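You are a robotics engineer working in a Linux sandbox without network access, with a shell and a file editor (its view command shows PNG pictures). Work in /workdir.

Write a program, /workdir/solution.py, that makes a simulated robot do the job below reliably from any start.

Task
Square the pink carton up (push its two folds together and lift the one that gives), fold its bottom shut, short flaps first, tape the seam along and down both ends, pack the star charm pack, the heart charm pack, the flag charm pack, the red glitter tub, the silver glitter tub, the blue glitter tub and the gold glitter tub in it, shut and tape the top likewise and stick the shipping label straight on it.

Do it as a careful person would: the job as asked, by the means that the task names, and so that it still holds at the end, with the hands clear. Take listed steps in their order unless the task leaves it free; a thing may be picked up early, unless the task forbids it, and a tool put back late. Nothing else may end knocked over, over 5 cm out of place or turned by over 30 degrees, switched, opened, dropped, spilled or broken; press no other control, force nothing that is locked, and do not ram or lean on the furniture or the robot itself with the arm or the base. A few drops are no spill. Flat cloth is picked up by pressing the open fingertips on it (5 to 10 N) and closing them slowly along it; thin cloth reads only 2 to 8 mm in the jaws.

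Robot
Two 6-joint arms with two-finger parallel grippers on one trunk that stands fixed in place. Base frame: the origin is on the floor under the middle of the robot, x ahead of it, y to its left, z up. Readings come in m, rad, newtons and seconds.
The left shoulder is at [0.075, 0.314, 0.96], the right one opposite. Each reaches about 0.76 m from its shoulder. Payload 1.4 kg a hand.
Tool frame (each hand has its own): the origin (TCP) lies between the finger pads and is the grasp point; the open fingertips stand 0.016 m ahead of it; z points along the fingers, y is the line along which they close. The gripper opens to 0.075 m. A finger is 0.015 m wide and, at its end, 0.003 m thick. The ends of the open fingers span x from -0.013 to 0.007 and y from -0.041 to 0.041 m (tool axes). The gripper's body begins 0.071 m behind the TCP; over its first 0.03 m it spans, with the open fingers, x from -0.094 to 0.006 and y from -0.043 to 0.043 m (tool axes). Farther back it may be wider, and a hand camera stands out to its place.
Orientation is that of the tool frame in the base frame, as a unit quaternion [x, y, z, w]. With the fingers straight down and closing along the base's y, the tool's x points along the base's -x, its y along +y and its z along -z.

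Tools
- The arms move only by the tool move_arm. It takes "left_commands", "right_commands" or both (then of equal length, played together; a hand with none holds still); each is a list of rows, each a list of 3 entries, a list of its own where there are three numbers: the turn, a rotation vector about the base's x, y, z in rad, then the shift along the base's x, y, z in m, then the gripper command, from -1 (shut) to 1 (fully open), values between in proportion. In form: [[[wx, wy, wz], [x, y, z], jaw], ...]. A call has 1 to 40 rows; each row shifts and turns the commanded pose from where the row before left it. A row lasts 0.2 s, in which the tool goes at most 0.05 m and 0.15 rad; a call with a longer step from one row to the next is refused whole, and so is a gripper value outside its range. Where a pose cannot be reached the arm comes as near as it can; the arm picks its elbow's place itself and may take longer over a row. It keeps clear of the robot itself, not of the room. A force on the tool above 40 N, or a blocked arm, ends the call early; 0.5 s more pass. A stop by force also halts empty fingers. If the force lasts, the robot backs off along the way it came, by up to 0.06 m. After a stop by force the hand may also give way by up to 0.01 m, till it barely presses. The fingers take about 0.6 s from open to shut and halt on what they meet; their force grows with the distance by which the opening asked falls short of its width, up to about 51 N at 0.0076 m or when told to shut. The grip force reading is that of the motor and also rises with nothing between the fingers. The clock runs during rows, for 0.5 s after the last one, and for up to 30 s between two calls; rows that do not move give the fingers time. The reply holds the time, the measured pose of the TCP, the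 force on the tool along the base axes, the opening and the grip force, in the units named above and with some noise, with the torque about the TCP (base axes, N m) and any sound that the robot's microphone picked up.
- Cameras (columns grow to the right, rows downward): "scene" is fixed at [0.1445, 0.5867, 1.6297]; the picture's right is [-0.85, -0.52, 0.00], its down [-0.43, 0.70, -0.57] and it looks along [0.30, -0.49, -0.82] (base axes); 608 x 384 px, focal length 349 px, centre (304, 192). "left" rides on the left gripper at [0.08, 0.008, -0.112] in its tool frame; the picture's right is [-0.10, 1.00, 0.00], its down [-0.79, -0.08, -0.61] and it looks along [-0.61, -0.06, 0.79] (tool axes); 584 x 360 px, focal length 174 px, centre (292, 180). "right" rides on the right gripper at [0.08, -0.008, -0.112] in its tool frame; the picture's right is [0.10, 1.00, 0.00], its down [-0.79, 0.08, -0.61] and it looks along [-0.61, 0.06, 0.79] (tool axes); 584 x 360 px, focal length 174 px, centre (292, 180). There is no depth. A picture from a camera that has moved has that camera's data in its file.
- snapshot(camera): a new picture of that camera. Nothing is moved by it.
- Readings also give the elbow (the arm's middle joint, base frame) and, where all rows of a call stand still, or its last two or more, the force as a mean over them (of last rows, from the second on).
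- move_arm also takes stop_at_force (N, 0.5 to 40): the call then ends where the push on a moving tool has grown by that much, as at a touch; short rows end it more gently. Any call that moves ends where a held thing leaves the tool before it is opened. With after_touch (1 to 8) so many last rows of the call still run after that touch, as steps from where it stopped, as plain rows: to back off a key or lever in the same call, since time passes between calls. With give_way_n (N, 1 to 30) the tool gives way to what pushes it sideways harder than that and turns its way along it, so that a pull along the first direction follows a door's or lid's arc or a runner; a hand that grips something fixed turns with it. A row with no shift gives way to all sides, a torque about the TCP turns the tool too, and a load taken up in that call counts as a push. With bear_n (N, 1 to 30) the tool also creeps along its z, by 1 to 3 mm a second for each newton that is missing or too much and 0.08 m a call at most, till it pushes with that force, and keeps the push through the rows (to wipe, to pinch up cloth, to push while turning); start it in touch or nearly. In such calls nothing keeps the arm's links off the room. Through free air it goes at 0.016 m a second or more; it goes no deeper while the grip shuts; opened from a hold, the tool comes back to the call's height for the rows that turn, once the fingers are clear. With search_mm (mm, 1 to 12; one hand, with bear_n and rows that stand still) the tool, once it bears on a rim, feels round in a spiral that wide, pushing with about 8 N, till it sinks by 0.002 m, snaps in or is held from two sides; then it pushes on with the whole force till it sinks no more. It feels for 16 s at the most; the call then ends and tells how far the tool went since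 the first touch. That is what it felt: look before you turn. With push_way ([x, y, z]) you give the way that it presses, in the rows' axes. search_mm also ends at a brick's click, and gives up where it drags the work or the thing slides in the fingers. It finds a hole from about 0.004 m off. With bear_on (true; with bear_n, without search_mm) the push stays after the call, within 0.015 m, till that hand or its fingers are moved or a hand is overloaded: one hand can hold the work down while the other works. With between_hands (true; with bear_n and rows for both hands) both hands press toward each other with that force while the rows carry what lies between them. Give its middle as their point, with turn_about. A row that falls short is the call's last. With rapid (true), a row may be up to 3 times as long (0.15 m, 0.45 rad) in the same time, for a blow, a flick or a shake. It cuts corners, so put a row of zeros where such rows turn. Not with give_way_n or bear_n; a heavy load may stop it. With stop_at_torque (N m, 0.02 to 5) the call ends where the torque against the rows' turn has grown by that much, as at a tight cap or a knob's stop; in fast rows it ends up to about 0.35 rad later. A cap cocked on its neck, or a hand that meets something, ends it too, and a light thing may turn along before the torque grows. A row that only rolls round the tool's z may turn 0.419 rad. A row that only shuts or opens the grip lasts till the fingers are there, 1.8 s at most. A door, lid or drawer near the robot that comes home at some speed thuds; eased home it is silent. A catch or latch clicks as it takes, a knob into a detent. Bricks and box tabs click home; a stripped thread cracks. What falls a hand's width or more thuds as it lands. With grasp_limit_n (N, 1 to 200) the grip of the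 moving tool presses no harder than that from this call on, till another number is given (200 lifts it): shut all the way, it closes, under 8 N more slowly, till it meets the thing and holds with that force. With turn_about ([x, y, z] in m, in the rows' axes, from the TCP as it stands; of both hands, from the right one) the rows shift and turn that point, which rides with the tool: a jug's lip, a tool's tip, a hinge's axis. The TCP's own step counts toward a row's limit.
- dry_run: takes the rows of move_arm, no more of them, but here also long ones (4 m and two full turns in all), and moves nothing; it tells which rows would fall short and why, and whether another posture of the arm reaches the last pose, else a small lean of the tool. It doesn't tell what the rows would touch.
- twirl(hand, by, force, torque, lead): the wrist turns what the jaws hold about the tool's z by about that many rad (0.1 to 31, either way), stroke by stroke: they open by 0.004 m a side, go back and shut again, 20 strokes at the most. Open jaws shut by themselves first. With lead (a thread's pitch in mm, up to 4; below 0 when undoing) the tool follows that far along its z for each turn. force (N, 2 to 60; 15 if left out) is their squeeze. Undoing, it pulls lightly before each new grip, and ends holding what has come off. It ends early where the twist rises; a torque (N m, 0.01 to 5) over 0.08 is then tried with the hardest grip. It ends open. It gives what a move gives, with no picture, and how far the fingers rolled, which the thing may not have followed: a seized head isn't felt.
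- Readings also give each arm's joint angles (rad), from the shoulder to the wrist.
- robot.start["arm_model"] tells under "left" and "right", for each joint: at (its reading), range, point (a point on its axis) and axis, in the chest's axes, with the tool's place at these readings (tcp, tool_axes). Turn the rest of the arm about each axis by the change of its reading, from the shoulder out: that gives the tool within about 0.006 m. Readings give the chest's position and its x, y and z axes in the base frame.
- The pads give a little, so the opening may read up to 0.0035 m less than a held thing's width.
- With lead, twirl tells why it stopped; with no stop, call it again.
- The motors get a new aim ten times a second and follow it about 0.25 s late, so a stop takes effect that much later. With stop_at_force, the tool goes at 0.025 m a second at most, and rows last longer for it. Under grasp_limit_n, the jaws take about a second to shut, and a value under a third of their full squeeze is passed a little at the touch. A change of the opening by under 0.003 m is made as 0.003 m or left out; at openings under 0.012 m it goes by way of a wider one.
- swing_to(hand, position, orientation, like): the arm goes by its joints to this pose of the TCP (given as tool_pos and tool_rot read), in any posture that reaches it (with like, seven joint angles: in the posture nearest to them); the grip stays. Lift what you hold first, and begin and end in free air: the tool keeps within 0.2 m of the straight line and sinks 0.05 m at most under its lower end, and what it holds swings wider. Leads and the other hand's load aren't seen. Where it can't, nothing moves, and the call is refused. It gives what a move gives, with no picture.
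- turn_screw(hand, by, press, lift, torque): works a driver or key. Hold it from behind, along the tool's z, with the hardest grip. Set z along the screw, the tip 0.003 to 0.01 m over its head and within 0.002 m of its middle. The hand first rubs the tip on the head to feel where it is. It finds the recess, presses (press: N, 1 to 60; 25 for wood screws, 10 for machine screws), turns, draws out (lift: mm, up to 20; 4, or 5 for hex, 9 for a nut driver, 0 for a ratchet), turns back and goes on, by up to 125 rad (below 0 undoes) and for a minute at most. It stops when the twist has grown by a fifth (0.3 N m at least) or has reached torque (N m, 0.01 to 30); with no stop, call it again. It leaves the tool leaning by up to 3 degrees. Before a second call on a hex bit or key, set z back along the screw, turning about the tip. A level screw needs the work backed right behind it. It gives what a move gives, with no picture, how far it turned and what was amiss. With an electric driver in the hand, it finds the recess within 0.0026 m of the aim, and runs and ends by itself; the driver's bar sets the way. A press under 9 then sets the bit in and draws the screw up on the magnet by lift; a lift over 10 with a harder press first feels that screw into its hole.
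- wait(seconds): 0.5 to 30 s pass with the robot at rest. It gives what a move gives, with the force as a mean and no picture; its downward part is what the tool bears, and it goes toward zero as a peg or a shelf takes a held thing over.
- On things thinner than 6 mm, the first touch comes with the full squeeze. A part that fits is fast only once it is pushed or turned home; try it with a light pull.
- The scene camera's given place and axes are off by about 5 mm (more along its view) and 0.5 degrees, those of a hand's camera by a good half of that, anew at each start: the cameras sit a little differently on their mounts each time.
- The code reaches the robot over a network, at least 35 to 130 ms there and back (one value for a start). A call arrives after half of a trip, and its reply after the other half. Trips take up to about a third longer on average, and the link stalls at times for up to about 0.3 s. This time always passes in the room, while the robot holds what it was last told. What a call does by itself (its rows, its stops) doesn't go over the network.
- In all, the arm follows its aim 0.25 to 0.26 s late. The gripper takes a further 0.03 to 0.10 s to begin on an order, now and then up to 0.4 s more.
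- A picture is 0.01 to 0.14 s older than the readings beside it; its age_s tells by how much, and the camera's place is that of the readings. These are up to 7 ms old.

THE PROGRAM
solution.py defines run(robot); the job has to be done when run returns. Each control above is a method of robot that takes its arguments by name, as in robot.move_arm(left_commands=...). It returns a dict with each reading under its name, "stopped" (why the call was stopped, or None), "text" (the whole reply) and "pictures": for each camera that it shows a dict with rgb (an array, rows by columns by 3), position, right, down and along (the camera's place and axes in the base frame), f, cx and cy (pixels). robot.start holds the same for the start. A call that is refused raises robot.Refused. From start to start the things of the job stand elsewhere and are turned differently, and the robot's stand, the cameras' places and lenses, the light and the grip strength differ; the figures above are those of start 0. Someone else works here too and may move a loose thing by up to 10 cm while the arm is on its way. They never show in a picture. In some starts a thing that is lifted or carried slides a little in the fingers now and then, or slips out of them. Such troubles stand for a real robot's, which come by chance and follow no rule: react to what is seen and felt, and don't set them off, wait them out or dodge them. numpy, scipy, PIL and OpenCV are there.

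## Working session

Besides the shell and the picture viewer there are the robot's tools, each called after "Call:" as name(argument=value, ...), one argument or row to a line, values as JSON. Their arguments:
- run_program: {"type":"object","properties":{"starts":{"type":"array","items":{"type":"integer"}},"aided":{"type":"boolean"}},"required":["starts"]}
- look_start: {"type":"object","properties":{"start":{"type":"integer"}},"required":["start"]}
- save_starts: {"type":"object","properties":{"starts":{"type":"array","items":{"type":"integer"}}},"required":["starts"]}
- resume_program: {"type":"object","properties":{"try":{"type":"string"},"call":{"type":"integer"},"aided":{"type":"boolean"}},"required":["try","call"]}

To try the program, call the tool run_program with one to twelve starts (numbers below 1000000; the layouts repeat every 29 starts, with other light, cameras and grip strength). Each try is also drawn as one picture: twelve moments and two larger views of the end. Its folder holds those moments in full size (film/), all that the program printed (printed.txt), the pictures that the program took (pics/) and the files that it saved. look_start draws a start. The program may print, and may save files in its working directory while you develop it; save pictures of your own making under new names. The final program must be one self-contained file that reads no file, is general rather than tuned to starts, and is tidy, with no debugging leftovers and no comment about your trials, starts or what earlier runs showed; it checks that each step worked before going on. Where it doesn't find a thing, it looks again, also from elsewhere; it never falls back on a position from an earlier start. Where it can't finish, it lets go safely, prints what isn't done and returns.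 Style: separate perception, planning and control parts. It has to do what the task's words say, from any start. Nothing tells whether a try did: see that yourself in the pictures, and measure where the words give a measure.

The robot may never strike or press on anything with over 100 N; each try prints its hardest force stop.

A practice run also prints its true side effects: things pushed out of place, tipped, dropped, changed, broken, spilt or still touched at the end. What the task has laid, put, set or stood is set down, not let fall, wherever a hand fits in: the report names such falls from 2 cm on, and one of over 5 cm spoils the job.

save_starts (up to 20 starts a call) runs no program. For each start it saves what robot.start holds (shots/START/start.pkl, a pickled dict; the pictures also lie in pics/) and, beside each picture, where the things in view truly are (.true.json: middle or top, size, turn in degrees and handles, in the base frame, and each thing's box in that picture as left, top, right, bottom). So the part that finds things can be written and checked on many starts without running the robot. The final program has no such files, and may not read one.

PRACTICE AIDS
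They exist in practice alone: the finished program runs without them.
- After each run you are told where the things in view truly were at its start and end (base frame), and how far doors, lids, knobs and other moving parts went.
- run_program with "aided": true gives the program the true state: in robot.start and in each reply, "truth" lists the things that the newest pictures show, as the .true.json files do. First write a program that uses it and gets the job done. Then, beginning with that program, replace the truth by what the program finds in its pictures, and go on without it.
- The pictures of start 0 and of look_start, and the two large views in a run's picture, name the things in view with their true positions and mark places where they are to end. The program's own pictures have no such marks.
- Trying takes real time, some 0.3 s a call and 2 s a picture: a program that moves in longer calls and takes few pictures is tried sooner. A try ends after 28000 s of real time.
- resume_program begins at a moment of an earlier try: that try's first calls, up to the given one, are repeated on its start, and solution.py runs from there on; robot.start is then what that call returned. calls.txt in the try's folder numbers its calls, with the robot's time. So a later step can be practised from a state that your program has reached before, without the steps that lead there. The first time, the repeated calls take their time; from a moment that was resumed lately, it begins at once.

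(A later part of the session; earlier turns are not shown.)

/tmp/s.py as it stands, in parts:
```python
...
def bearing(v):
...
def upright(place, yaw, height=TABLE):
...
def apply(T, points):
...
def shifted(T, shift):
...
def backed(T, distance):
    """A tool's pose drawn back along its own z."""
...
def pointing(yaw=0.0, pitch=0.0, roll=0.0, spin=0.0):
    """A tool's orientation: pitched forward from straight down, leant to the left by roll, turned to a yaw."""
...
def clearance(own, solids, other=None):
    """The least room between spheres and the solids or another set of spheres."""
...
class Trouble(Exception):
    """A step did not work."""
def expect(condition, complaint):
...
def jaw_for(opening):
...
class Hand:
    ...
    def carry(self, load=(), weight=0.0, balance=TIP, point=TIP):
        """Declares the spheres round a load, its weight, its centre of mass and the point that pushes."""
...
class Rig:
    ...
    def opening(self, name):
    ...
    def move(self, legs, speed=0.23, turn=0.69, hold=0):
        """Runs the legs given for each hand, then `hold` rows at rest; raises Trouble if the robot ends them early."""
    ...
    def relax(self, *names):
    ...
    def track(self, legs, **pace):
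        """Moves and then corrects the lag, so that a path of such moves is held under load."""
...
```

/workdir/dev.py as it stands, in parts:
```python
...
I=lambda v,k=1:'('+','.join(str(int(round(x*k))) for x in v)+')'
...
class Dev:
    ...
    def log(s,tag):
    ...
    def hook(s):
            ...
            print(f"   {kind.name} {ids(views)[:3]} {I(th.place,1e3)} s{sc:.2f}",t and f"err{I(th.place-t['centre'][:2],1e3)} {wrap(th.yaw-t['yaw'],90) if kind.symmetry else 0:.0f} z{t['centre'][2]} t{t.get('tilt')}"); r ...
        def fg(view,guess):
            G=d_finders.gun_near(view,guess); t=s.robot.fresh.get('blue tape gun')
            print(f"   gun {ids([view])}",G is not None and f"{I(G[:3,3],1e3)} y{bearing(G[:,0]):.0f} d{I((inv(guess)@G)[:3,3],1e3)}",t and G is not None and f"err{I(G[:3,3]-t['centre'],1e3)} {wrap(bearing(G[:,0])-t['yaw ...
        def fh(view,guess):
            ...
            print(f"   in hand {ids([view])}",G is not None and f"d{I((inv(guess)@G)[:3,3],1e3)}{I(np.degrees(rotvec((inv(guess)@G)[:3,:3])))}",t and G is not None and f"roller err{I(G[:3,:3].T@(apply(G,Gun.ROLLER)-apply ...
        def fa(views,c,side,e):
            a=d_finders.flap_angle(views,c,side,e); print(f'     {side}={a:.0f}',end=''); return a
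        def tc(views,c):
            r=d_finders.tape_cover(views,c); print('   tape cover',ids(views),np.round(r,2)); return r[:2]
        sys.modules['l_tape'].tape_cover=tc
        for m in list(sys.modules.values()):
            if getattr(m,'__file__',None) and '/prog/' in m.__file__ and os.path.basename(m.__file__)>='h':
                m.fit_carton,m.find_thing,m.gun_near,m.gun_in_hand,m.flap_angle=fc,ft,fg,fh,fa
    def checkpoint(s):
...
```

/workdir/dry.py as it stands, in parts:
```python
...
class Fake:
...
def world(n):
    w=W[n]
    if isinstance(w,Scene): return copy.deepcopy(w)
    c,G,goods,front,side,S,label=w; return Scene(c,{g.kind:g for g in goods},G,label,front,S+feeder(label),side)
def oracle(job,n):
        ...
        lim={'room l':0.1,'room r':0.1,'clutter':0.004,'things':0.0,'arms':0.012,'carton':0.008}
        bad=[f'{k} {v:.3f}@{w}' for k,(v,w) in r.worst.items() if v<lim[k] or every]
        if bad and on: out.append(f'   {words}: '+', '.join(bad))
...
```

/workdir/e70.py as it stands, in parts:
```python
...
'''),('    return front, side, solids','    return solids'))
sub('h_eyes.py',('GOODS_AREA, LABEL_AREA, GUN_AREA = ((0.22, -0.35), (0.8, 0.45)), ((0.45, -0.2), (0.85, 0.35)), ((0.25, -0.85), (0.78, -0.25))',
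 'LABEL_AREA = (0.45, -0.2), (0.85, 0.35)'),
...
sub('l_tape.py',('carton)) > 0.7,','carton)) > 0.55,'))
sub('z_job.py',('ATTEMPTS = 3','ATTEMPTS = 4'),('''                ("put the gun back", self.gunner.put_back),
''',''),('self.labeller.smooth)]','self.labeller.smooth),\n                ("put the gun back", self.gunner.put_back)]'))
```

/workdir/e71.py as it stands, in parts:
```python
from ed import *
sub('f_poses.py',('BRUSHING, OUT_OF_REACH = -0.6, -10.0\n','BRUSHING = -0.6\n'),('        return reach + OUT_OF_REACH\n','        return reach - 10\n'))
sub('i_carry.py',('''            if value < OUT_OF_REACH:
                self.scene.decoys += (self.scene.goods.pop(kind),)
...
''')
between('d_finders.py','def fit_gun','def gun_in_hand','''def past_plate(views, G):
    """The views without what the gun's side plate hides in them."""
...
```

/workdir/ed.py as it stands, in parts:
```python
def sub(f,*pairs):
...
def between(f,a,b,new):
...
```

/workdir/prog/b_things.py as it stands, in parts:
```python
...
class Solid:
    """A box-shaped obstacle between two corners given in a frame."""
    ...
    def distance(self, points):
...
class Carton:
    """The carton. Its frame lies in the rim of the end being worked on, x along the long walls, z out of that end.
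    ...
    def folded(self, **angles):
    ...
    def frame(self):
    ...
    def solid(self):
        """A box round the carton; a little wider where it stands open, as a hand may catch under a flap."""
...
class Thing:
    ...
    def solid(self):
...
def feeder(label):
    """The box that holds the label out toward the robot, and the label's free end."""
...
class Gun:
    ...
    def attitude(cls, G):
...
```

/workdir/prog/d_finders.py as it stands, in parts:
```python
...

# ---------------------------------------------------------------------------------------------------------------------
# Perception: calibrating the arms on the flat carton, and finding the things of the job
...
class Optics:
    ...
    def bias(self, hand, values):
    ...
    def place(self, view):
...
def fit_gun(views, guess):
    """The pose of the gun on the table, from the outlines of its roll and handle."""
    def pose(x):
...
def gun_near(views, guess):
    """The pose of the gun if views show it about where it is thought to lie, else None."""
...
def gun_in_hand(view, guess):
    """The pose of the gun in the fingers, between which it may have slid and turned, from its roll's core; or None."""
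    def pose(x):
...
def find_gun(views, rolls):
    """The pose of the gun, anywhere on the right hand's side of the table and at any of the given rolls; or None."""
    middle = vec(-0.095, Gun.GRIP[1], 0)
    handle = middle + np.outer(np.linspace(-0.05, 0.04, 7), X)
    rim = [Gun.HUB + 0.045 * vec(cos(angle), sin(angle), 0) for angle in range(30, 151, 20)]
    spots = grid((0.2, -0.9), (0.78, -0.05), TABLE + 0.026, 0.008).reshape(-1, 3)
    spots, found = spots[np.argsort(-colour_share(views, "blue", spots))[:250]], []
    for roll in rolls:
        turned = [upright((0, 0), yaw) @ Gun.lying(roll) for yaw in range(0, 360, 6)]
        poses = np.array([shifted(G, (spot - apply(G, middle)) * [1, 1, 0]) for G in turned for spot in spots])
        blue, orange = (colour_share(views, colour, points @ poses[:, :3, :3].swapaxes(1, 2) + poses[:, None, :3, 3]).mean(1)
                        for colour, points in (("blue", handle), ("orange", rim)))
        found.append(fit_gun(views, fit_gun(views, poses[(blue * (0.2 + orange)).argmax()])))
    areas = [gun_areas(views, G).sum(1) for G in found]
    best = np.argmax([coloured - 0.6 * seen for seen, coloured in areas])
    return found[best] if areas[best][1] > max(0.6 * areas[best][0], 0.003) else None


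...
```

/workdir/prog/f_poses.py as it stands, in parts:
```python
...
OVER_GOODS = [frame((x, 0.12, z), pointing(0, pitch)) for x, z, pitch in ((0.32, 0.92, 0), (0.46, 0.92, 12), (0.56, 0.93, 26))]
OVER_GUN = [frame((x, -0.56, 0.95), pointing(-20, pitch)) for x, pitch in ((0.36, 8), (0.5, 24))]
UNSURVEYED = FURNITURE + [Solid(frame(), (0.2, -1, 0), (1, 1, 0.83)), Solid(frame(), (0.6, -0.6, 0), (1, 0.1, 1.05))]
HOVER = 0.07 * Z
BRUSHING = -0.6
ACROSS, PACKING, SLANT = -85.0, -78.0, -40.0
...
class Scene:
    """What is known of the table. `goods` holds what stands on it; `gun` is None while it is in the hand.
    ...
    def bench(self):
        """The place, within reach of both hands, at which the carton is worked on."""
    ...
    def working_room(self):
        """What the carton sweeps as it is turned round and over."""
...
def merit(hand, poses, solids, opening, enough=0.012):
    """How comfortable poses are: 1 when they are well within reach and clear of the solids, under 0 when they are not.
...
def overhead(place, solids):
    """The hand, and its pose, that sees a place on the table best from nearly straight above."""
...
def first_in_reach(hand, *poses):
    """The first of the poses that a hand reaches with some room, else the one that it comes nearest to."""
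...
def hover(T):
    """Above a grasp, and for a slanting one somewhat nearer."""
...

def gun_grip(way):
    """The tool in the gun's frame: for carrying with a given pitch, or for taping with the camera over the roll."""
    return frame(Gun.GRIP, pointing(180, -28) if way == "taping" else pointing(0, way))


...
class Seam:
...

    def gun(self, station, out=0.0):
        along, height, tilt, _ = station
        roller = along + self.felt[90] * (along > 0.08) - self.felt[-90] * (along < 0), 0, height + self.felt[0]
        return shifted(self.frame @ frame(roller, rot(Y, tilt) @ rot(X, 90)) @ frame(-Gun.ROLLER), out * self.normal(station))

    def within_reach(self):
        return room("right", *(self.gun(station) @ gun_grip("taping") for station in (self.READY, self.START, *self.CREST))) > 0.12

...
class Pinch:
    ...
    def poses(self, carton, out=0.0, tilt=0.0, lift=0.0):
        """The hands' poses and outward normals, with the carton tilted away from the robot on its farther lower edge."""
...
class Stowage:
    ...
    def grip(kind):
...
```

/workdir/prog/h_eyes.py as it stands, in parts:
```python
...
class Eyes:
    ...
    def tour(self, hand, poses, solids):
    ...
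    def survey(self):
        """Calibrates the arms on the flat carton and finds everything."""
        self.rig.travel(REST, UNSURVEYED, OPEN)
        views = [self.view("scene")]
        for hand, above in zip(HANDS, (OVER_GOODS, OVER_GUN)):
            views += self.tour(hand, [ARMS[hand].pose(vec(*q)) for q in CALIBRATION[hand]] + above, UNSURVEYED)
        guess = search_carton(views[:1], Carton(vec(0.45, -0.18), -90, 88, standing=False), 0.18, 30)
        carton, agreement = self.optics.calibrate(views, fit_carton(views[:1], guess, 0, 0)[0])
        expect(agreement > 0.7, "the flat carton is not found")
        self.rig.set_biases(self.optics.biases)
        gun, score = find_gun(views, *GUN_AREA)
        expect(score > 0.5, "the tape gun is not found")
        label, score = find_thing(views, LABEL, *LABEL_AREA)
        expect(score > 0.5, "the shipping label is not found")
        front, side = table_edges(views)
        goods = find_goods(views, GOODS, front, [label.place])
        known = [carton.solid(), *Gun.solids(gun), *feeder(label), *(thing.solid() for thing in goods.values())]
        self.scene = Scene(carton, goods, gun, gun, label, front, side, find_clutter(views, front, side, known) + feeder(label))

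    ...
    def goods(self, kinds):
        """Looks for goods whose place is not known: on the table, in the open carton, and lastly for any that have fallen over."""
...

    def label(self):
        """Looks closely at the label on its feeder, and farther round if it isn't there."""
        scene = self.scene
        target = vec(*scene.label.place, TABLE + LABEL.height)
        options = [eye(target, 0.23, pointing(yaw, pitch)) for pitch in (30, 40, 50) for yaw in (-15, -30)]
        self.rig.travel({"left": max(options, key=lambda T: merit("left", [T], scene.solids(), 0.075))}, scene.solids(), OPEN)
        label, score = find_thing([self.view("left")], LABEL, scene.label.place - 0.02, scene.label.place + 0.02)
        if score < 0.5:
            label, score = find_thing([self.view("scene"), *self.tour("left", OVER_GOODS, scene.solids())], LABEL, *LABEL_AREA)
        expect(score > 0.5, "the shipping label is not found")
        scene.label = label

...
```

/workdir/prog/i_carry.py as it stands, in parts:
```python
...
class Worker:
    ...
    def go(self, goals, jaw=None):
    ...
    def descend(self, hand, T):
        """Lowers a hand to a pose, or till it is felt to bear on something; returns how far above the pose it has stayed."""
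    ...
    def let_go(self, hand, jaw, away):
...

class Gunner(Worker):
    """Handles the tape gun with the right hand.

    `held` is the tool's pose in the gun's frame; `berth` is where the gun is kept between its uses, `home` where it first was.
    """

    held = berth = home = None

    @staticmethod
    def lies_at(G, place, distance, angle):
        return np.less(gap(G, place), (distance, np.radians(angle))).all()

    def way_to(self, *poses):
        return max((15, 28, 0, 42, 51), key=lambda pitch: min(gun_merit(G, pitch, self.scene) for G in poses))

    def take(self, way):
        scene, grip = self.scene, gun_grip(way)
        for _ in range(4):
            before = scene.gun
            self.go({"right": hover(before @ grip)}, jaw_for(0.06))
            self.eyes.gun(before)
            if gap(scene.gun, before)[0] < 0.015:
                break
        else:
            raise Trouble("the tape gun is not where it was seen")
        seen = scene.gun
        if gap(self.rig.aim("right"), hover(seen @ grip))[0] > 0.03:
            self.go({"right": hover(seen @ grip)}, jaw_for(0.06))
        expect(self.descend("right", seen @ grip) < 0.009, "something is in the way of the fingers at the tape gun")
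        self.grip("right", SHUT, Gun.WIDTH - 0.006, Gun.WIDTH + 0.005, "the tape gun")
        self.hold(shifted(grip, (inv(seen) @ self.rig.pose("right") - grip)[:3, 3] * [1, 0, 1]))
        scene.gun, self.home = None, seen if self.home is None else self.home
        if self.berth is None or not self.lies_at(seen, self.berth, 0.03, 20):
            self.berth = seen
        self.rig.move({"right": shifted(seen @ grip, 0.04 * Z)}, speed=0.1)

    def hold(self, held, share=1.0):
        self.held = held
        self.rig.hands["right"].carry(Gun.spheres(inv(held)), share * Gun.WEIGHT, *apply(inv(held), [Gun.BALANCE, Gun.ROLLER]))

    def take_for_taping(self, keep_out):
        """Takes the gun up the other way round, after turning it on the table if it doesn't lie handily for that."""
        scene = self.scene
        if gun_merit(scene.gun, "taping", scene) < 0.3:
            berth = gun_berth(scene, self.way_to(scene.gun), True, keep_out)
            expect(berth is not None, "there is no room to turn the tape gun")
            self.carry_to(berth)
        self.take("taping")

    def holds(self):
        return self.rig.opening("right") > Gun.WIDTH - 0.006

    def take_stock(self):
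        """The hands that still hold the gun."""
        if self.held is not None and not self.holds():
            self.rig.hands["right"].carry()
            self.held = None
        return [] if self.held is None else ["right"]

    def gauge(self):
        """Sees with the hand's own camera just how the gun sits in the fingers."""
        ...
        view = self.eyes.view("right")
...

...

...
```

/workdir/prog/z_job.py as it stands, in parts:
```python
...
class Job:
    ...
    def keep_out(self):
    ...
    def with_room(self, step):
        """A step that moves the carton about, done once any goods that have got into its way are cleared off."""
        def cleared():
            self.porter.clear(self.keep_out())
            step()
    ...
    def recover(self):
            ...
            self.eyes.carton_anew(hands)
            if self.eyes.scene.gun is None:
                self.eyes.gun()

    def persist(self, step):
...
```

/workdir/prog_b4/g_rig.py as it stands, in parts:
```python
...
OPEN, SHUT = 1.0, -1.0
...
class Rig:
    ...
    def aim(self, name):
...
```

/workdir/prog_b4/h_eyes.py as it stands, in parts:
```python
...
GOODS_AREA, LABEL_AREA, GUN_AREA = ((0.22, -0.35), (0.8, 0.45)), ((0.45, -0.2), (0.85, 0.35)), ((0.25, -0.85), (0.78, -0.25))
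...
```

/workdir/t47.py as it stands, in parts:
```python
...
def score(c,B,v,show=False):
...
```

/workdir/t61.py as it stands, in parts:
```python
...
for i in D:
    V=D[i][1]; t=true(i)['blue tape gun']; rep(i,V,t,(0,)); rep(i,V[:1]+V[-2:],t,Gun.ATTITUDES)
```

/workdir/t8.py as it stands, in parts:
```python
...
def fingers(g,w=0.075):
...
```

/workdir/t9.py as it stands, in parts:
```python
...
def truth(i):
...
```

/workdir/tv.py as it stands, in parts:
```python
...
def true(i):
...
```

View /workdir/v/a.png

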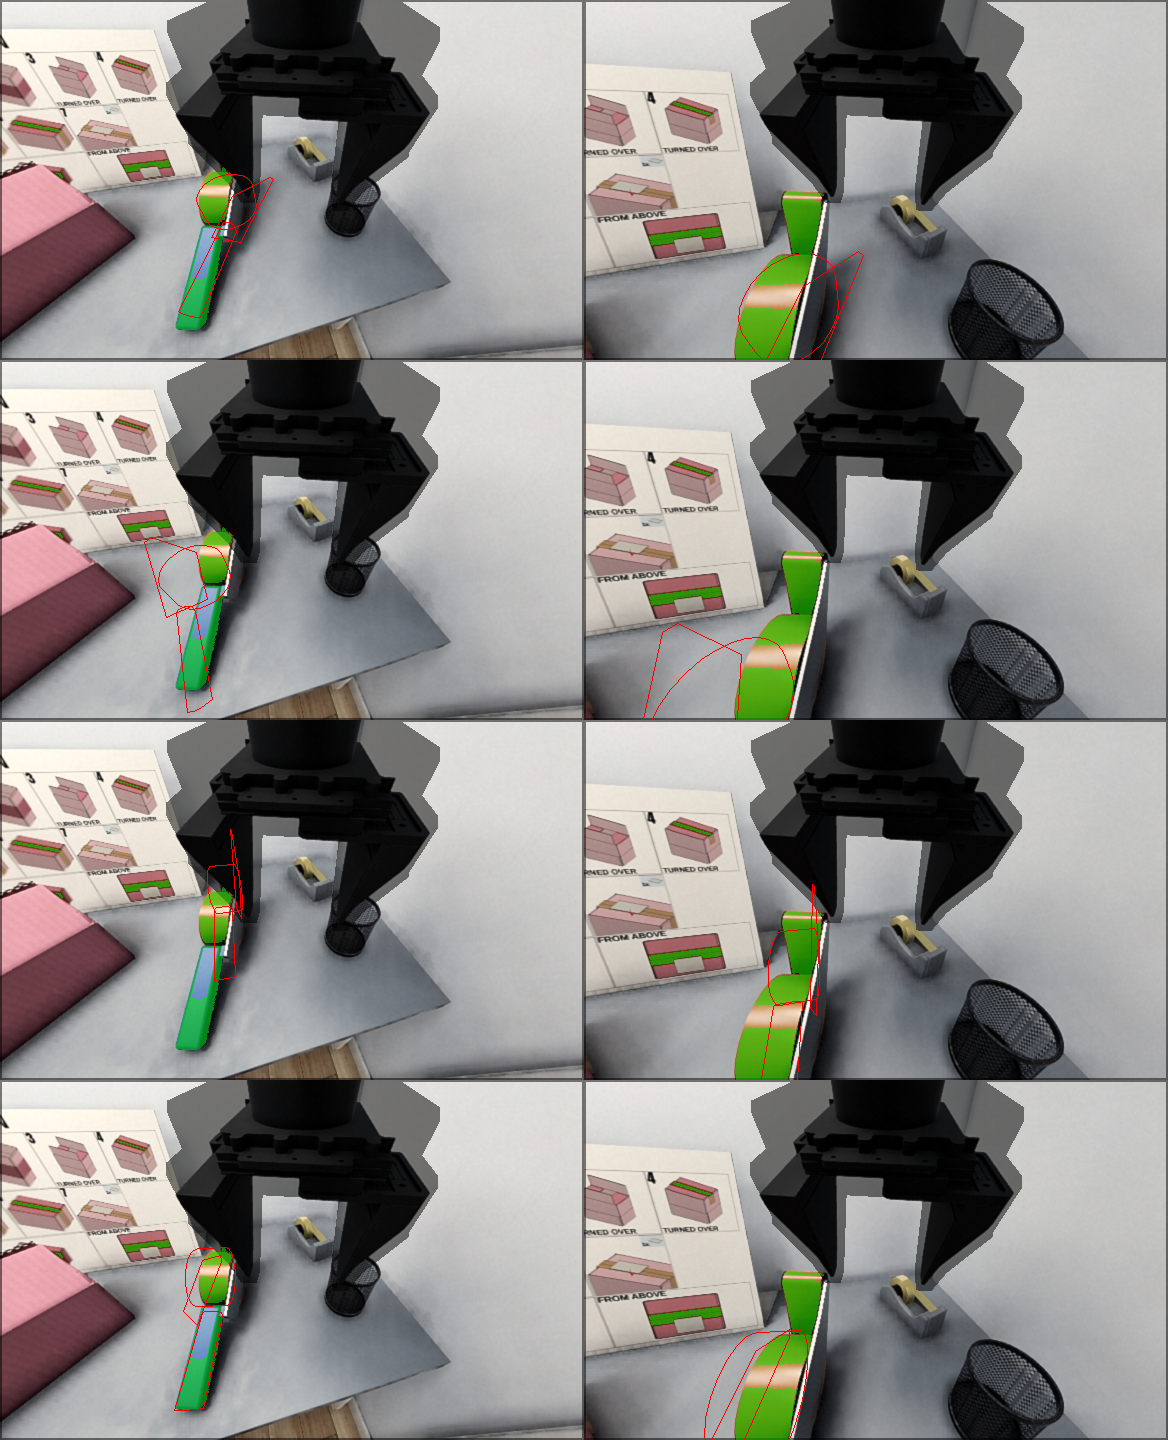

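```bash
cd /workdir; cat > e72.py <<'E'
from ed import *
sub('d_finders.py',('''        found.append(fit_gun(views, fit_gun(views, poses[(blue * (0.2 + orange)).argmax()])))
''','''        score = blue * (0.4 + orange)
        for _ in range(4):
            best = poses[score.argmax()]
            found.append(fit_gun(views, fit_gun(views, best)))
            score[np.linalg.norm((poses - best)[:, :3] @ vec(0.06, 0, 0, 1), axis=1) < 0.03] = 0
'''),('''    best = np.argmax([coloured - 0.6 * seen for seen, coloured in areas])
    return found[best] if areas[best][1] > max(0.6 * areas[best][0], 0.003) else None
''','''    G, (seen, coloured) = max(zip(found, areas), key=lambda option: option[1] @ (-0.5, 1))
    return G if coloured > max(0.55 * seen, 0.003) else None
'''))
E
python3 e72.py; sed -i "s/V=D\[i\]\[1\]; t=true(i)\['blue tape gun'\]/V=D[i][1]; t=[t for k,t in true(i).items() if 'tape gun' in k][0]/" t61.py; python3 t61.py; python3 -c "
from tv import *
print([[k for k in true(i) if 'gun' in k] for i in D])"
```

```text
061_start5 (180, array([-3., -2., -0.]), np.float64(0.6), [[52.0, 18.0], [32.0, 15.0]]) 1.1s
62 scene [0.432, -0.593, 0.767]
63 left [0.432, -0.593, 0.767]
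64 right [0.432, -0.593, 0.767]
65 scene None
66 left None
67 right None
061_start5 (180, array([-4., -2., -0.]), np.float64(0.5), [[156.0, 33.0], [99.0, 22.0]]) 1.6s
061_start18 (-90, array([-1.,  2.,  1.]), np.float64(0.8), [[97.0, 87.0], [64.0, 60.0]]) 1.1s
130 scene [0.471, -0.459, 0.789]
131 left [0.471, -0.459, 0.789]
132 right [0.471, -0.459, 0.789]
133 scene [0.471, -0.459, 0.789]
134 left [0.471, -0.459, 0.789]
135 right [0.471, -0.459, 0.789]
061_start18 (-90, array([3., 3., 1.]), np.float64(0.9), [[188.0, 141.0], [122.0, 105.0]]) 1.7s
0 (0, array([1., 0., 0.]), np.float64(-0.8), [[1513.0, 1024.0], [1021.0, 916.0]]) 1.9s
0 (0, array([ 5., -0.,  0.]), np.float64(-2.2), [[255.0, 140.0], [187.0, 125.0]]) 1.3s
1 (0, array([ 1.,  0., -0.]), np.float64(-0.5), [[1226.0, 921.0], [780.0, 805.0]]) 1.8s
1 (0, array([ 2.,  0., -0.]), np.float64(-0.1), [[194.0, 128.0], [132.0, 114.0]]) 1.3s
4 (0, array([-6., -0., -0.]), np.float64(-1.5), [[1278.0, 908.0], [860.0, 806.0]]) 1.7s
4 (0, array([-4.,  0., -0.]), np.float64(-1.0), [[179.0, 101.0], [145.0, 95.0]]) 1.3s
6 (0, array([ 0., -2., -0.]), np.float64(-0.2), [[1464.0, 688.0], [985.0, 565.0]]) 1.8s
6 (0, array([ 1., -2.,  0.]), np.float64(0.0), [[250.0, 94.0], [171.0, 56.0]]) 1.4s
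7 (0, array([-6., -3., -0.]), np.float64(-1.2), [[1418.0, 631.0], [947.0, 524.0]]) 1.9s
7 (0, array([-6., -1.,  0.]), np.float64(-1.1), [[248.0, 115.0], [189.0, 103.0]]) 1.4s
8 (0, array([-3., -0., -0.]), np.float64(-1.2), [[1103.0, 893.0], [637.0, 766.0]]) 1.9s
8 (0, array([-2.,  1., -0.]), np.float64(-0.5), [[201.0, 84.0], [143.0, 70.0]]) 1.3s
10 (0, array([-2., -1., -0.]), np.float64(-0.6), [[1192.0, 1045.0], [749.0, 941.0]]) 1.7s
10 (0, array([-2., -0., -0.]), np.float64(-0.1), [[148.0, 118.0], [107.0, 110.0]]) 1.2s
[['blue tape gun'], ['blue tape gun'], ['blue tape gun'], ['blue tape gun'], ['blue tape gun'], ['blue tape gun'], ['blue tape gun'], [], ['blue tape gun'], ['blue tape gun'], ['blue tape gun'], ['blue tape gun']]Traceback (most recent call last):
  File "/workdir/t61.py", line 15, in <module>
    V=D[i][1]; t=[t for k,t in true(i).items() if 'tape gun' in k][0]; rep(i,V,t,(0,)); rep(i,V[:1]+V[-2:],t,Gun.ATTITUDES)
                 ~~~~~~~~~~~~~~~~~~~~~~~~~~~~~~~~~~~~~~~~~~~~~~~~~^^^
IndexError: list index out of range
```

```bash
cd /workdir; cat > e73.py <<'E'
from ed import *
sub('d_finders.py',('max(0.55 * seen, 0.003)','max(0.5 * seen, 0.003)'))
between('f_poses.py','def gun_grip','# ------------------------------------------------------------','''# Ways of taking the gun, as a turn about the roll's axis and a pitch. For taping the camera is over the roll.
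TAPING = (180, -28)
WAYS = ((0, 15), (0, 28), (0, 0), (0, 42), (0, 51), TAPING, (180, -10), (180, 15))
ALL_ROUND = range(0, 360, 15)


def gun_grip(way):
    """The tool in the gun's frame."""
    return frame(Gun.GRIP, pointing(*way))


def gun_merit(G, way, scene):
    T = G @ gun_grip(way)
    return merit("right", [T, hover(T)], scene.solids("table", "gun"), 0.06)


def best_way(goal, scene):
    """The most comfortable way to carry the gun to a pose in one go, and its merit."""
    return max(((way, min(gun_merit(G, way, scene) for G in (scene.gun, goal))) for way in WAYS), key=lambda option: option[1])


def link(G, scene):
    """A judge of how comfortably the gun is carried between this pose and another."""
    merits = {way: gun_merit(G, way, scene) for way in WAYS}
    merits[max(merits, key=merits.get)] = 1.0
    return lambda other: max(min(here, gun_merit(other, way, scene)) for way, here in merits.items() if here > 0.1)


def gun_place(scene, keep_out, judge, yaws, roll=0):
    """The pose on the table, out of the way and not far from where the gun lies, that a judge likes best; or None."""
    dispenser = Solid(upright((scene.front + 0.27, scene.home[1, 3] - 0.15), 0), (0, -1, 0), (1, 0, 0.1))
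    lying = frame(-Gun.GRIP * [1, 1, 0]) @ Gun.lying(roll)
    poses = np.array([upright((scene.front + x, y), yaw) @ lying
                      for x, y, yaw in itertools.product(np.arange(0.03, 0.2, 0.02), np.arange(-0.8, -0.42, 0.02), yaws)])
    spheres = np.array([Gun.spheres(G) for G in poses])
    solids, bearing_parts = scene.solids("table", "gun") + keep_out + [dispenser], spheres[:, :None if roll else 4]
    free = np.min([(solid.distance(spheres[..., :3]) - spheres[..., 3]).min(1) for solid in solids], 0)
    on_table = (bearing_parts[..., 0] > scene.front + 0.025).all(1) & (bearing_parts[..., 1] > -0.81).all(1)
    worths = on_table * np.minimum(free / 0.03, 1 - 0.3 * np.linalg.norm(poses[:, :3, 3] - scene.gun[:3, 3], axis=1))
    best = 0.1, None
    for k in np.argsort(-worths):
        if worths[k] > 1.05 * best[0]:
            best = max(best, (worths[k] * judge(poses[k]), poses[k]), key=lambda option: option[0])
    return best[1]


def gun_berth(scene, keep_out, taping):
    """A place for the gun out of the way, and if asked for, handy for taking it up for taping; or None."""
    def handy(G):
        value = gun_merit(G, TAPING, scene)
        return value if value < 0.1 else min(value, max(reached(G), 0.25))

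    reached = link(scene.gun, scene)
    return gun_place(scene, keep_out, handy if taping else reached, range(-10, 60, 5))


def stopover(goal, scene):
    """Where the gun is to be laid next on its way to a pose: there, if one grip will do."""
    if best_way(goal, scene)[1] > BRUSHING:
        return goal
    first, second = link(scene.gun, scene), link(goal, scene)
    return gun_place(scene, [], lambda G: min(first(G), second(G)), ALL_ROUND)


class Tipping:
    """How a fallen gun is got nearer to lying right: it is taken by the handle, rolled about that, and let tip over.

    `grip` is the tool in the gun's frame, `rest` the pose in which the gun is to end, or None if there is no room for that.
    """

    OPENING = 0.068

    def __init__(self, scene):
        roll = Gun.attitude(scene.gun)
        *turn, self.after = Gun.TIPPING[roll]
        tipped, resting = Gun.lying(*turn), Gun.lying(self.after)
        pivot = Gun.HULL[apply(tipped, Gun.HULL)[:, 2].argmin()]
        self.lean = inv(resting) @ shifted(tipped, (apply(resting, pivot) - apply(tipped, pivot)) * [1, 1, 0])
        self.solids, self.rest = scene.solids("gun"), None
        near = scene.solids("table", "gun") + Gun.solids(scene.gun)[:2] + [Solid(scene.gun, (-0.035, -0.035, -0.029), (0, 0.022, -0.026))]
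        options = []
        for (along, worth), way in itertools.product(((-0.06, 1), (-0.075, 0.85), (-0.09, 0.7)), WAYS + ((180, -45), (0, -20))):
            T = scene.gun @ self.over(roll, along, way)
            value = merit("right", [T, hover(T)], near, self.OPENING)
            options.append((min(value, value * worth), along, way))
        for value, *self.hold in sorted(options, reverse=True)[:8]:
            if self.rest is None and value > BRUSHING:
                self.grip, self.freed = self.over(roll, *self.hold), self.over(self.after, *self.hold)
                self.rest = gun_place(scene, [], self.comfort, ALL_ROUND, self.after)

    @staticmethod
    def over(roll, along, way):
        return frame((along, Gun.GRIP[1], 0), rot(X, -roll)) @ frame(0.002 * Z, pointing(*way))

    def release(self, rest):
        """The hand as it lets go, as it has rolled back round the handle, and clear above that."""
        return [rest @ self.lean @ self.grip, shifted(rest @ self.freed, 0.015 * Z), hover(rest @ self.freed)]

    def comfort(self, rest):
        poses = self.release(rest)
        return merit("right", poses + [shifted(poses[0], 0.04 * Z)], self.solids, self.OPENING)


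''')
sub('f_poses.py',('gun_grip("taping")','gun_grip(TAPING)'),
('OVER_GUN = [frame((x, -0.56, 0.95), pointing(-20, pitch)) for x, pitch in ((0.36, 8), (0.5, 24))]\n',
 'OVER_GUN = [frame((x, -0.56, 0.95), pointing(-20, pitch)) for x, pitch in ((0.36, 8), (0.5, 24))]\nROUND_GUN = [frame((0.45, y, 1.02), pointing(yaw, 30)) for y, yaw in ((-0.34, -20), (-0.68, -5))]\n'))
sub('h_eyes.py',('''        gun, score = find_gun(views, *GUN_AREA)
        expect(score > 0.5, "the tape gun is not found")
''','''        gun = find_gun(views, [0])
        expect(gun is not None, "the tape gun is not found")
'''))
between('h_eyes.py','    def gun(self','    def label(self','''    def gun(self, guess):
        """Looks at the gun under the right hand, and farther round if it isn't there."""
        seen = gun_near([self.view("right")], guess)
        self.scene.gun = self.lost_gun() if seen is None else seen
        expect(Gun.attitude(self.scene.gun) == Gun.attitude(guess), "the tape gun has fallen over")

    def lost_gun(self):
        """The pose of the gun, wherever and however it lies, as it is seen from all round and then from above."""
        solids = self.scene.solids()
        views = [self.view("scene"), *self.tour("right", ROUND_GUN + OVER_GUN[:1], solids)]
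        G = find_gun(views, Gun.ATTITUDES)
        if G is not None:
            hand, T = overhead(apply(G, Gun.GRIP)[:2], solids + Gun.solids(G))
            G = find_gun(views + self.tour(hand, [T], solids + Gun.solids(G)), Gun.ATTITUDES)
        expect(G is not None, "the tape gun is not found")
        return G

''')
between('i_carry.py','class Gunner',None,'''class Gunner(Worker):
    """Handles the tape gun with the right hand.

    `held` is the tool's pose in the gun's frame; `berth` is where the gun is kept between its uses.
    """

    held = berth = None

    @staticmethod
    def lies_at(G, place, distance, angle):
        return np.less(gap(G, place), (distance, np.radians(angle))).all()

    def take(self, grip):
        scene = self.scene
        width = Gun.WIDTH if abs(grip[1, 1]) > 0.5 else Gun.THICKNESS
        for _ in range(4):
            before = scene.gun
            self.go({"right": hover(before @ grip)}, jaw_for(width + 0.037))
            self.eyes.gun(before)
            if self.lies_at(scene.gun, before, 0.015, 15):
                break
        else:
            raise Trouble("the tape gun is not where it was seen")
        seen = scene.gun
        if gap(self.rig.aim("right"), hover(seen @ grip))[0] > 0.03:
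            self.go({"right": hover(seen @ grip)}, jaw_for(width + 0.037))
        expect(self.descend("right", seen @ grip) < 0.009, "something is in the way of the fingers at the tape gun")
        self.grip("right", SHUT, width - 0.006, width + 0.005, "the tape gun")
        self.hold(grip @ frame((inv(seen @ grip) @ self.rig.pose("right"))[:3, 3] * [1, 0, 1]))
        scene.gun, scene.home = None, seen if self.berth is None else scene.home
        if self.berth is None or not self.lies_at(seen, self.berth, 0.03, 20):
            self.berth = seen
        self.rig.move({"right": shifted(seen @ grip, 0.04 * Z)}, speed=0.1)

    def hold(self, held, share=1.0):
        self.held = held
        self.rig.hands["right"].carry(Gun.spheres(inv(held)), share * Gun.WEIGHT, *apply(inv(held), [Gun.BALANCE, Gun.ROLLER]))

    def take_for_taping(self, keep_out):
        """Takes the gun up the other way round, after turning it on the table if it doesn't lie handily for that."""
        if gun_merit(self.scene.gun, TAPING, self.scene) < 0.3:
            berth = gun_berth(self.scene, keep_out, taping=True)
            expect(berth is not None, "there is no room to turn the tape gun")
            self.carry_to(berth)
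        self.take(gun_grip(TAPING))

    def holds(self):
        return self.rig.opening("right") > Gun.WIDTH - 0.006

    def take_stock(self):
        """The hands that still hold the gun."""
        if self.held is not None and not self.holds():
            self.rig.hands["right"].carry()
            self.held = None
        return [] if self.held is None else ["right"]

    def gauge(self):
        """Sees with the hand's own camera just how the gun sits in the fingers."""
        expect(self.holds(), "the tape gun has slipped out")
        view = self.eyes.view("right")
        T = view.pose @ inv(self.rig.hands["right"].bias.mount)
        G = gun_in_hand(view, T @ inv(self.held))
        expect(G is not None, "the tape gun has turned in the fingers")
        self.hold(inv(G) @ T)

    def lower(self, G):
        """Lets the table take over the gun's weight; returns the hand's pose."""
        T = G @ self.held
        self.go({"right": first_in_reach("right", shifted(T, 0.04 * Z), shifted(backed(T, 0.02), 0.015 * Z))})
        self.rig.track({"right": shifted(T, 0.012 * Z)}, speed=0.08)
        self.hold(self.held, 0.4)
        self.rig.move({"right": T}, speed=0.03, hold=1)
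        self.hold(self.held, 0.0)
        self.rig.relax("right")
        self.rig.move({"right": T})
        self.held, self.scene.gun, self.berth = None, G, G
        return T

    def put(self, G):
        T = self.lower(G)
        self.let_go("right", jaw_for(0.06), first_in_reach("right", hover(T), shifted(backed(T, 0.045), 0.02 * Z), backed(T, 0.05)))
        self.eyes.gun(G)

    def carry_to(self, goal):
        """Lays the gun in a pose, changing the grip on the way if need be."""
        for _ in range(3):
            G = stopover(goal, self.scene)
            expect(G is not None, "there is no room to turn the tape gun")
            self.take(gun_grip(best_way(G, self.scene)[0]))
            self.put(G)
            if G is goal:
                return
        raise Trouble("the tape gun can't be brought to its place")

    def put_back(self):
        for _ in range(3):
            if self.lies_at(self.scene.gun, self.scene.home, 0.02, 12):
                return
            self.carry_to(self.scene.home)
        raise Trouble("the tape gun is not back in its place")

    def lay_aside(self, keep_out):
        """Lays the gun out of the way; if it can be done, so that it is ready for taping."""
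        berth = gun_berth(self.scene, keep_out, taping=True)
        berth = gun_berth(self.scene, keep_out, taping=False) if berth is None else berth
        expect(berth is not None, "there is no room for the tape gun")
        self.carry_to(berth)

    def make_room(self, keep_out, slack=0.0):
        if clearance(Gun.spheres(self.scene.gun), keep_out) < -slack:
            self.lay_aside(keep_out)

    def tip(self):
        plan = Tipping(self.scene)
        expect(plan.rest is not None, "the fallen tape gun can't be got at")
        self.take(plan.grip)
        self.lower(plan.rest @ plan.lean)
        self.let_go("right", jaw_for(Tipping.OPENING), plan.release(plan.rest)[1:])

    def retrieve(self, keep_out):
        """If the gun has fallen, finds it, gets it to lie right and lays it out of the way."""
        scene = self.scene
        if scene.gun is not None and Gun.attitude(scene.gun) == 0:
            return
        for _ in range(6):
            scene.gun = self.eyes.lost_gun()
            if Gun.attitude(scene.gun) == 0:
                return self.lay_aside(keep_out)
            self.tip()
        raise Trouble("the tape gun doesn't come to lie right")
''')
sub('z_job.py',('''            if self.eyes.scene.gun is None:
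                self.eyes.gun()
''','''            self.gunner.retrieve(self.keep_out())
'''),('''once any goods that have got into its way are cleared off."""
        def cleared():
''','''once whatever has got into its way is cleared off."""
        def cleared():
            self.gunner.make_room(self.keep_out(), slack=0.015)
'''))
sub('/workdir/dev.py',('''        def fg(view,guess):
            G=d_finders.gun_near(view,guess); t=s.robot.fresh.get('blue tape gun')
            print(f"   gun {ids([view])}",''','''        def fl(views,rolls):
            G=d_finders.find_gun(views,rolls); t=s.robot.truth.get('blue tape gun')
            print(f"   lost gun {ids(views)}",G is not None and f"{I(G[:3,3],1e3)} y{bearing(G[:,0]):.0f} roll {Gun.attitude(G)}",t and f"true {t['centre']} y{t['yaw']} t{t['tilt']}"); return G
        def fg(view,guess):
            G=d_finders.gun_near(view,guess); t=s.robot.fresh.get('blue tape gun')
            print(f"   gun {ids(view)}",'''),('m.flap_angle=fc,ft,fg,fh,fa','m.flap_angle,m.find_gun=fc,ft,fg,fh,fa,fl'))
sub('/workdir/dry.py',('Scene(c,{g.kind:g for g in goods},G,label,front,S+feeder(label),side)','Scene(c,{g.kind:g for g in goods},G,G,label,front,side,S+feeder(label))'),
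('    if isinstance(w,Scene): return copy.deepcopy(w)','    if isinstance(w,Scene):\n        w=copy.deepcopy(w); w.home=w.gun; return w'))
E
python3 e73.py; cat > t63.py <<'E'
import sys; from dry import *
# fallen gun: dry retrieval from random poses
rng=np.random.default_rng(int(sys.argv[1]))
for n in list(W)[int(sys.argv[1])%2::2]:
  for roll in (180,-90,90,0):
    for h in HANDS: ARMS[h].base=Arm(h).base
    r=Fake(n); job=r.job=Job(r); oracle(job,n); job.eyes.survey(); sc=job.eyes.scene
    sc.carton=Carton(sc.bench(),SLANT).folded(left=42,right=42,near=88,far=88); sc.goods={k:g for k,g in sc.goods.items() if g.place[1]>0}
    while True:
        G=upright((sc.front+rng.uniform(0.06,0.25),rng.uniform(-0.7,-0.35)),rng.uniform(-180,180))@Gun.lying(roll)
        if clearance(Gun.spheres(G),sc.solids('table','gun'))>0.005: break
    job.gunner.berth=sc.gun; sc.gun=None; state=[G]; log=[]
    def lost():
        if sc.gun is not None and state[0] is None: return state[1]
        g=state[0]; state[0]=None; return g
    job.eyes.lost_gun=lost
    T0=Tipping
    class TT(Tipping):
        def __init__(s,scene):
            t=time.time(); super().__init__(scene); state[1:]=[s.rest]; log.append(f"{s.hold}->{None if s.rest is None else (np.round(s.rest[:2,3],2),round(bearing(s.rest[:,0])))} {time.time()-t:.0f}s")
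    sys.modules['i_carry'].Tipping=TT
    r.worst={}; t0=time.time(); t1=r.now['time']
    try: job.gunner.retrieve(sc.working_room()); t2=r.now['time']; job.gunner.put_back(); res=f"ok {t2-t1:.0f}+{r.now['time']-t2:.0f}"
    except Trouble as e: res=f'TROUBLE {e} {[f"{f.name}:{f.lineno}" for f in traceback.extract_tb(e.__traceback__)][1:4]}'
    lim={'room l':0.1,'room r':0.05,'clutter':0.004,'things':-1,'arms':0.012,'carton':0.008}
    print(n,roll,np.round(G[:2,3],2),round(bearing(G[:,0])),res,f'cpu {time.time()-t0:.0f}',*log,[f'{k} {v:.3f}@{w}' for k,(v,w) in r.worst.items() if v<lim[k]],flush=True)
E
export OMP_NUM_THREADS=1; (timeout 500 python3 t63.py 0 > /tmp/a0.txt 2>&1 &); timeout 500 python3 t63.py 1 > /tmp/a1.txt 2>&1; sleep 5; cut -c1-230 /tmp/a0.txt /tmp/a1.txt
```

```text
Traceback (most recent call last):
  File "/workdir/t63.py", line 23, in <module>
    try: job.gunner.retrieve(sc.working_room()); t2=r.now['time']; job.gunner.put_back(); res=f"ok {t2-t1:.0f}+{r.now['time']-t2:.0f}"
         ~~~~~~~~~~~~~~~~~~~^^^^^^^^^^^^^^^^^^^
  File "/workdir/prog/i_carry.py", line 318, in retrieve
    self.tip()
    ~~~~~~~~^^
  File "/workdir/prog/i_carry.py", line 306, in tip
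    self.lower(plan.rest @ plan.lean)
               ~~~~~~~~~~^~~~~~~~~~~
ValueError: matmul: Input operand 0 does not have enough dimensions (has 0, gufunc core with signature (n?,k),(k,m?)->(n?,m?) requires 1)
1 180 [ 0.57 -0.59] -28 ok 49+13 cpu 2 [-0.09, (0, 42)]->(array([ 0.58, -0.61]), -30) 1s [-0.09, (0, 51)]->(array([ 0.58, -0.62]), -15) 0s []
1 -90 [ 0.55 -0.56] 18 ok 34+14 cpu 1 [-0.09, (0, 51)]->(array([ 0.55, -0.56]), -60) 0s []
1 90 [ 0.4  -0.44] 14 ok 30+14 cpu 3 [-0.075, (0, 42)]->(array([ 0.4 , -0.44]), 30) 1s ['clutter -0.004@descend:25/r7']
1 0 [ 0.46 -0.42] -71 ok 18+14 cpu 1 []
6 180 [ 0.38 -0.65] -35 ok 50+13 cpu 3 [-0.09, (0, 28)]->(array([ 0.48, -0.63]), -30) 1s [-0.09, (0, 28)]->(array([ 0.48, -0.58]), 0) 0s []
Traceback (most recent call last):
  File "/workdir/t63.py", line 23, in <module>
    try: job.gunner.retrieve(sc.working_room()); t2=r.now['time']; job.gunner.put_back(); res=f"ok {t2-t1:.0f}+{r.now['time']-t2:.0f}"
         ~~~~~~~~~~~~~~~~~~~^^^^^^^^^^^^^^^^^^^
  File "/workdir/prog/i_carry.py", line 318, in retrieve
    self.tip()
    ~~~~~~~~^^
  File "/workdir/prog/i_carry.py", line 305, in tip
    self.take(plan.grip)
              ^^^^^^^^^
AttributeError: 'TT' object has no attribute 'grip'
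```

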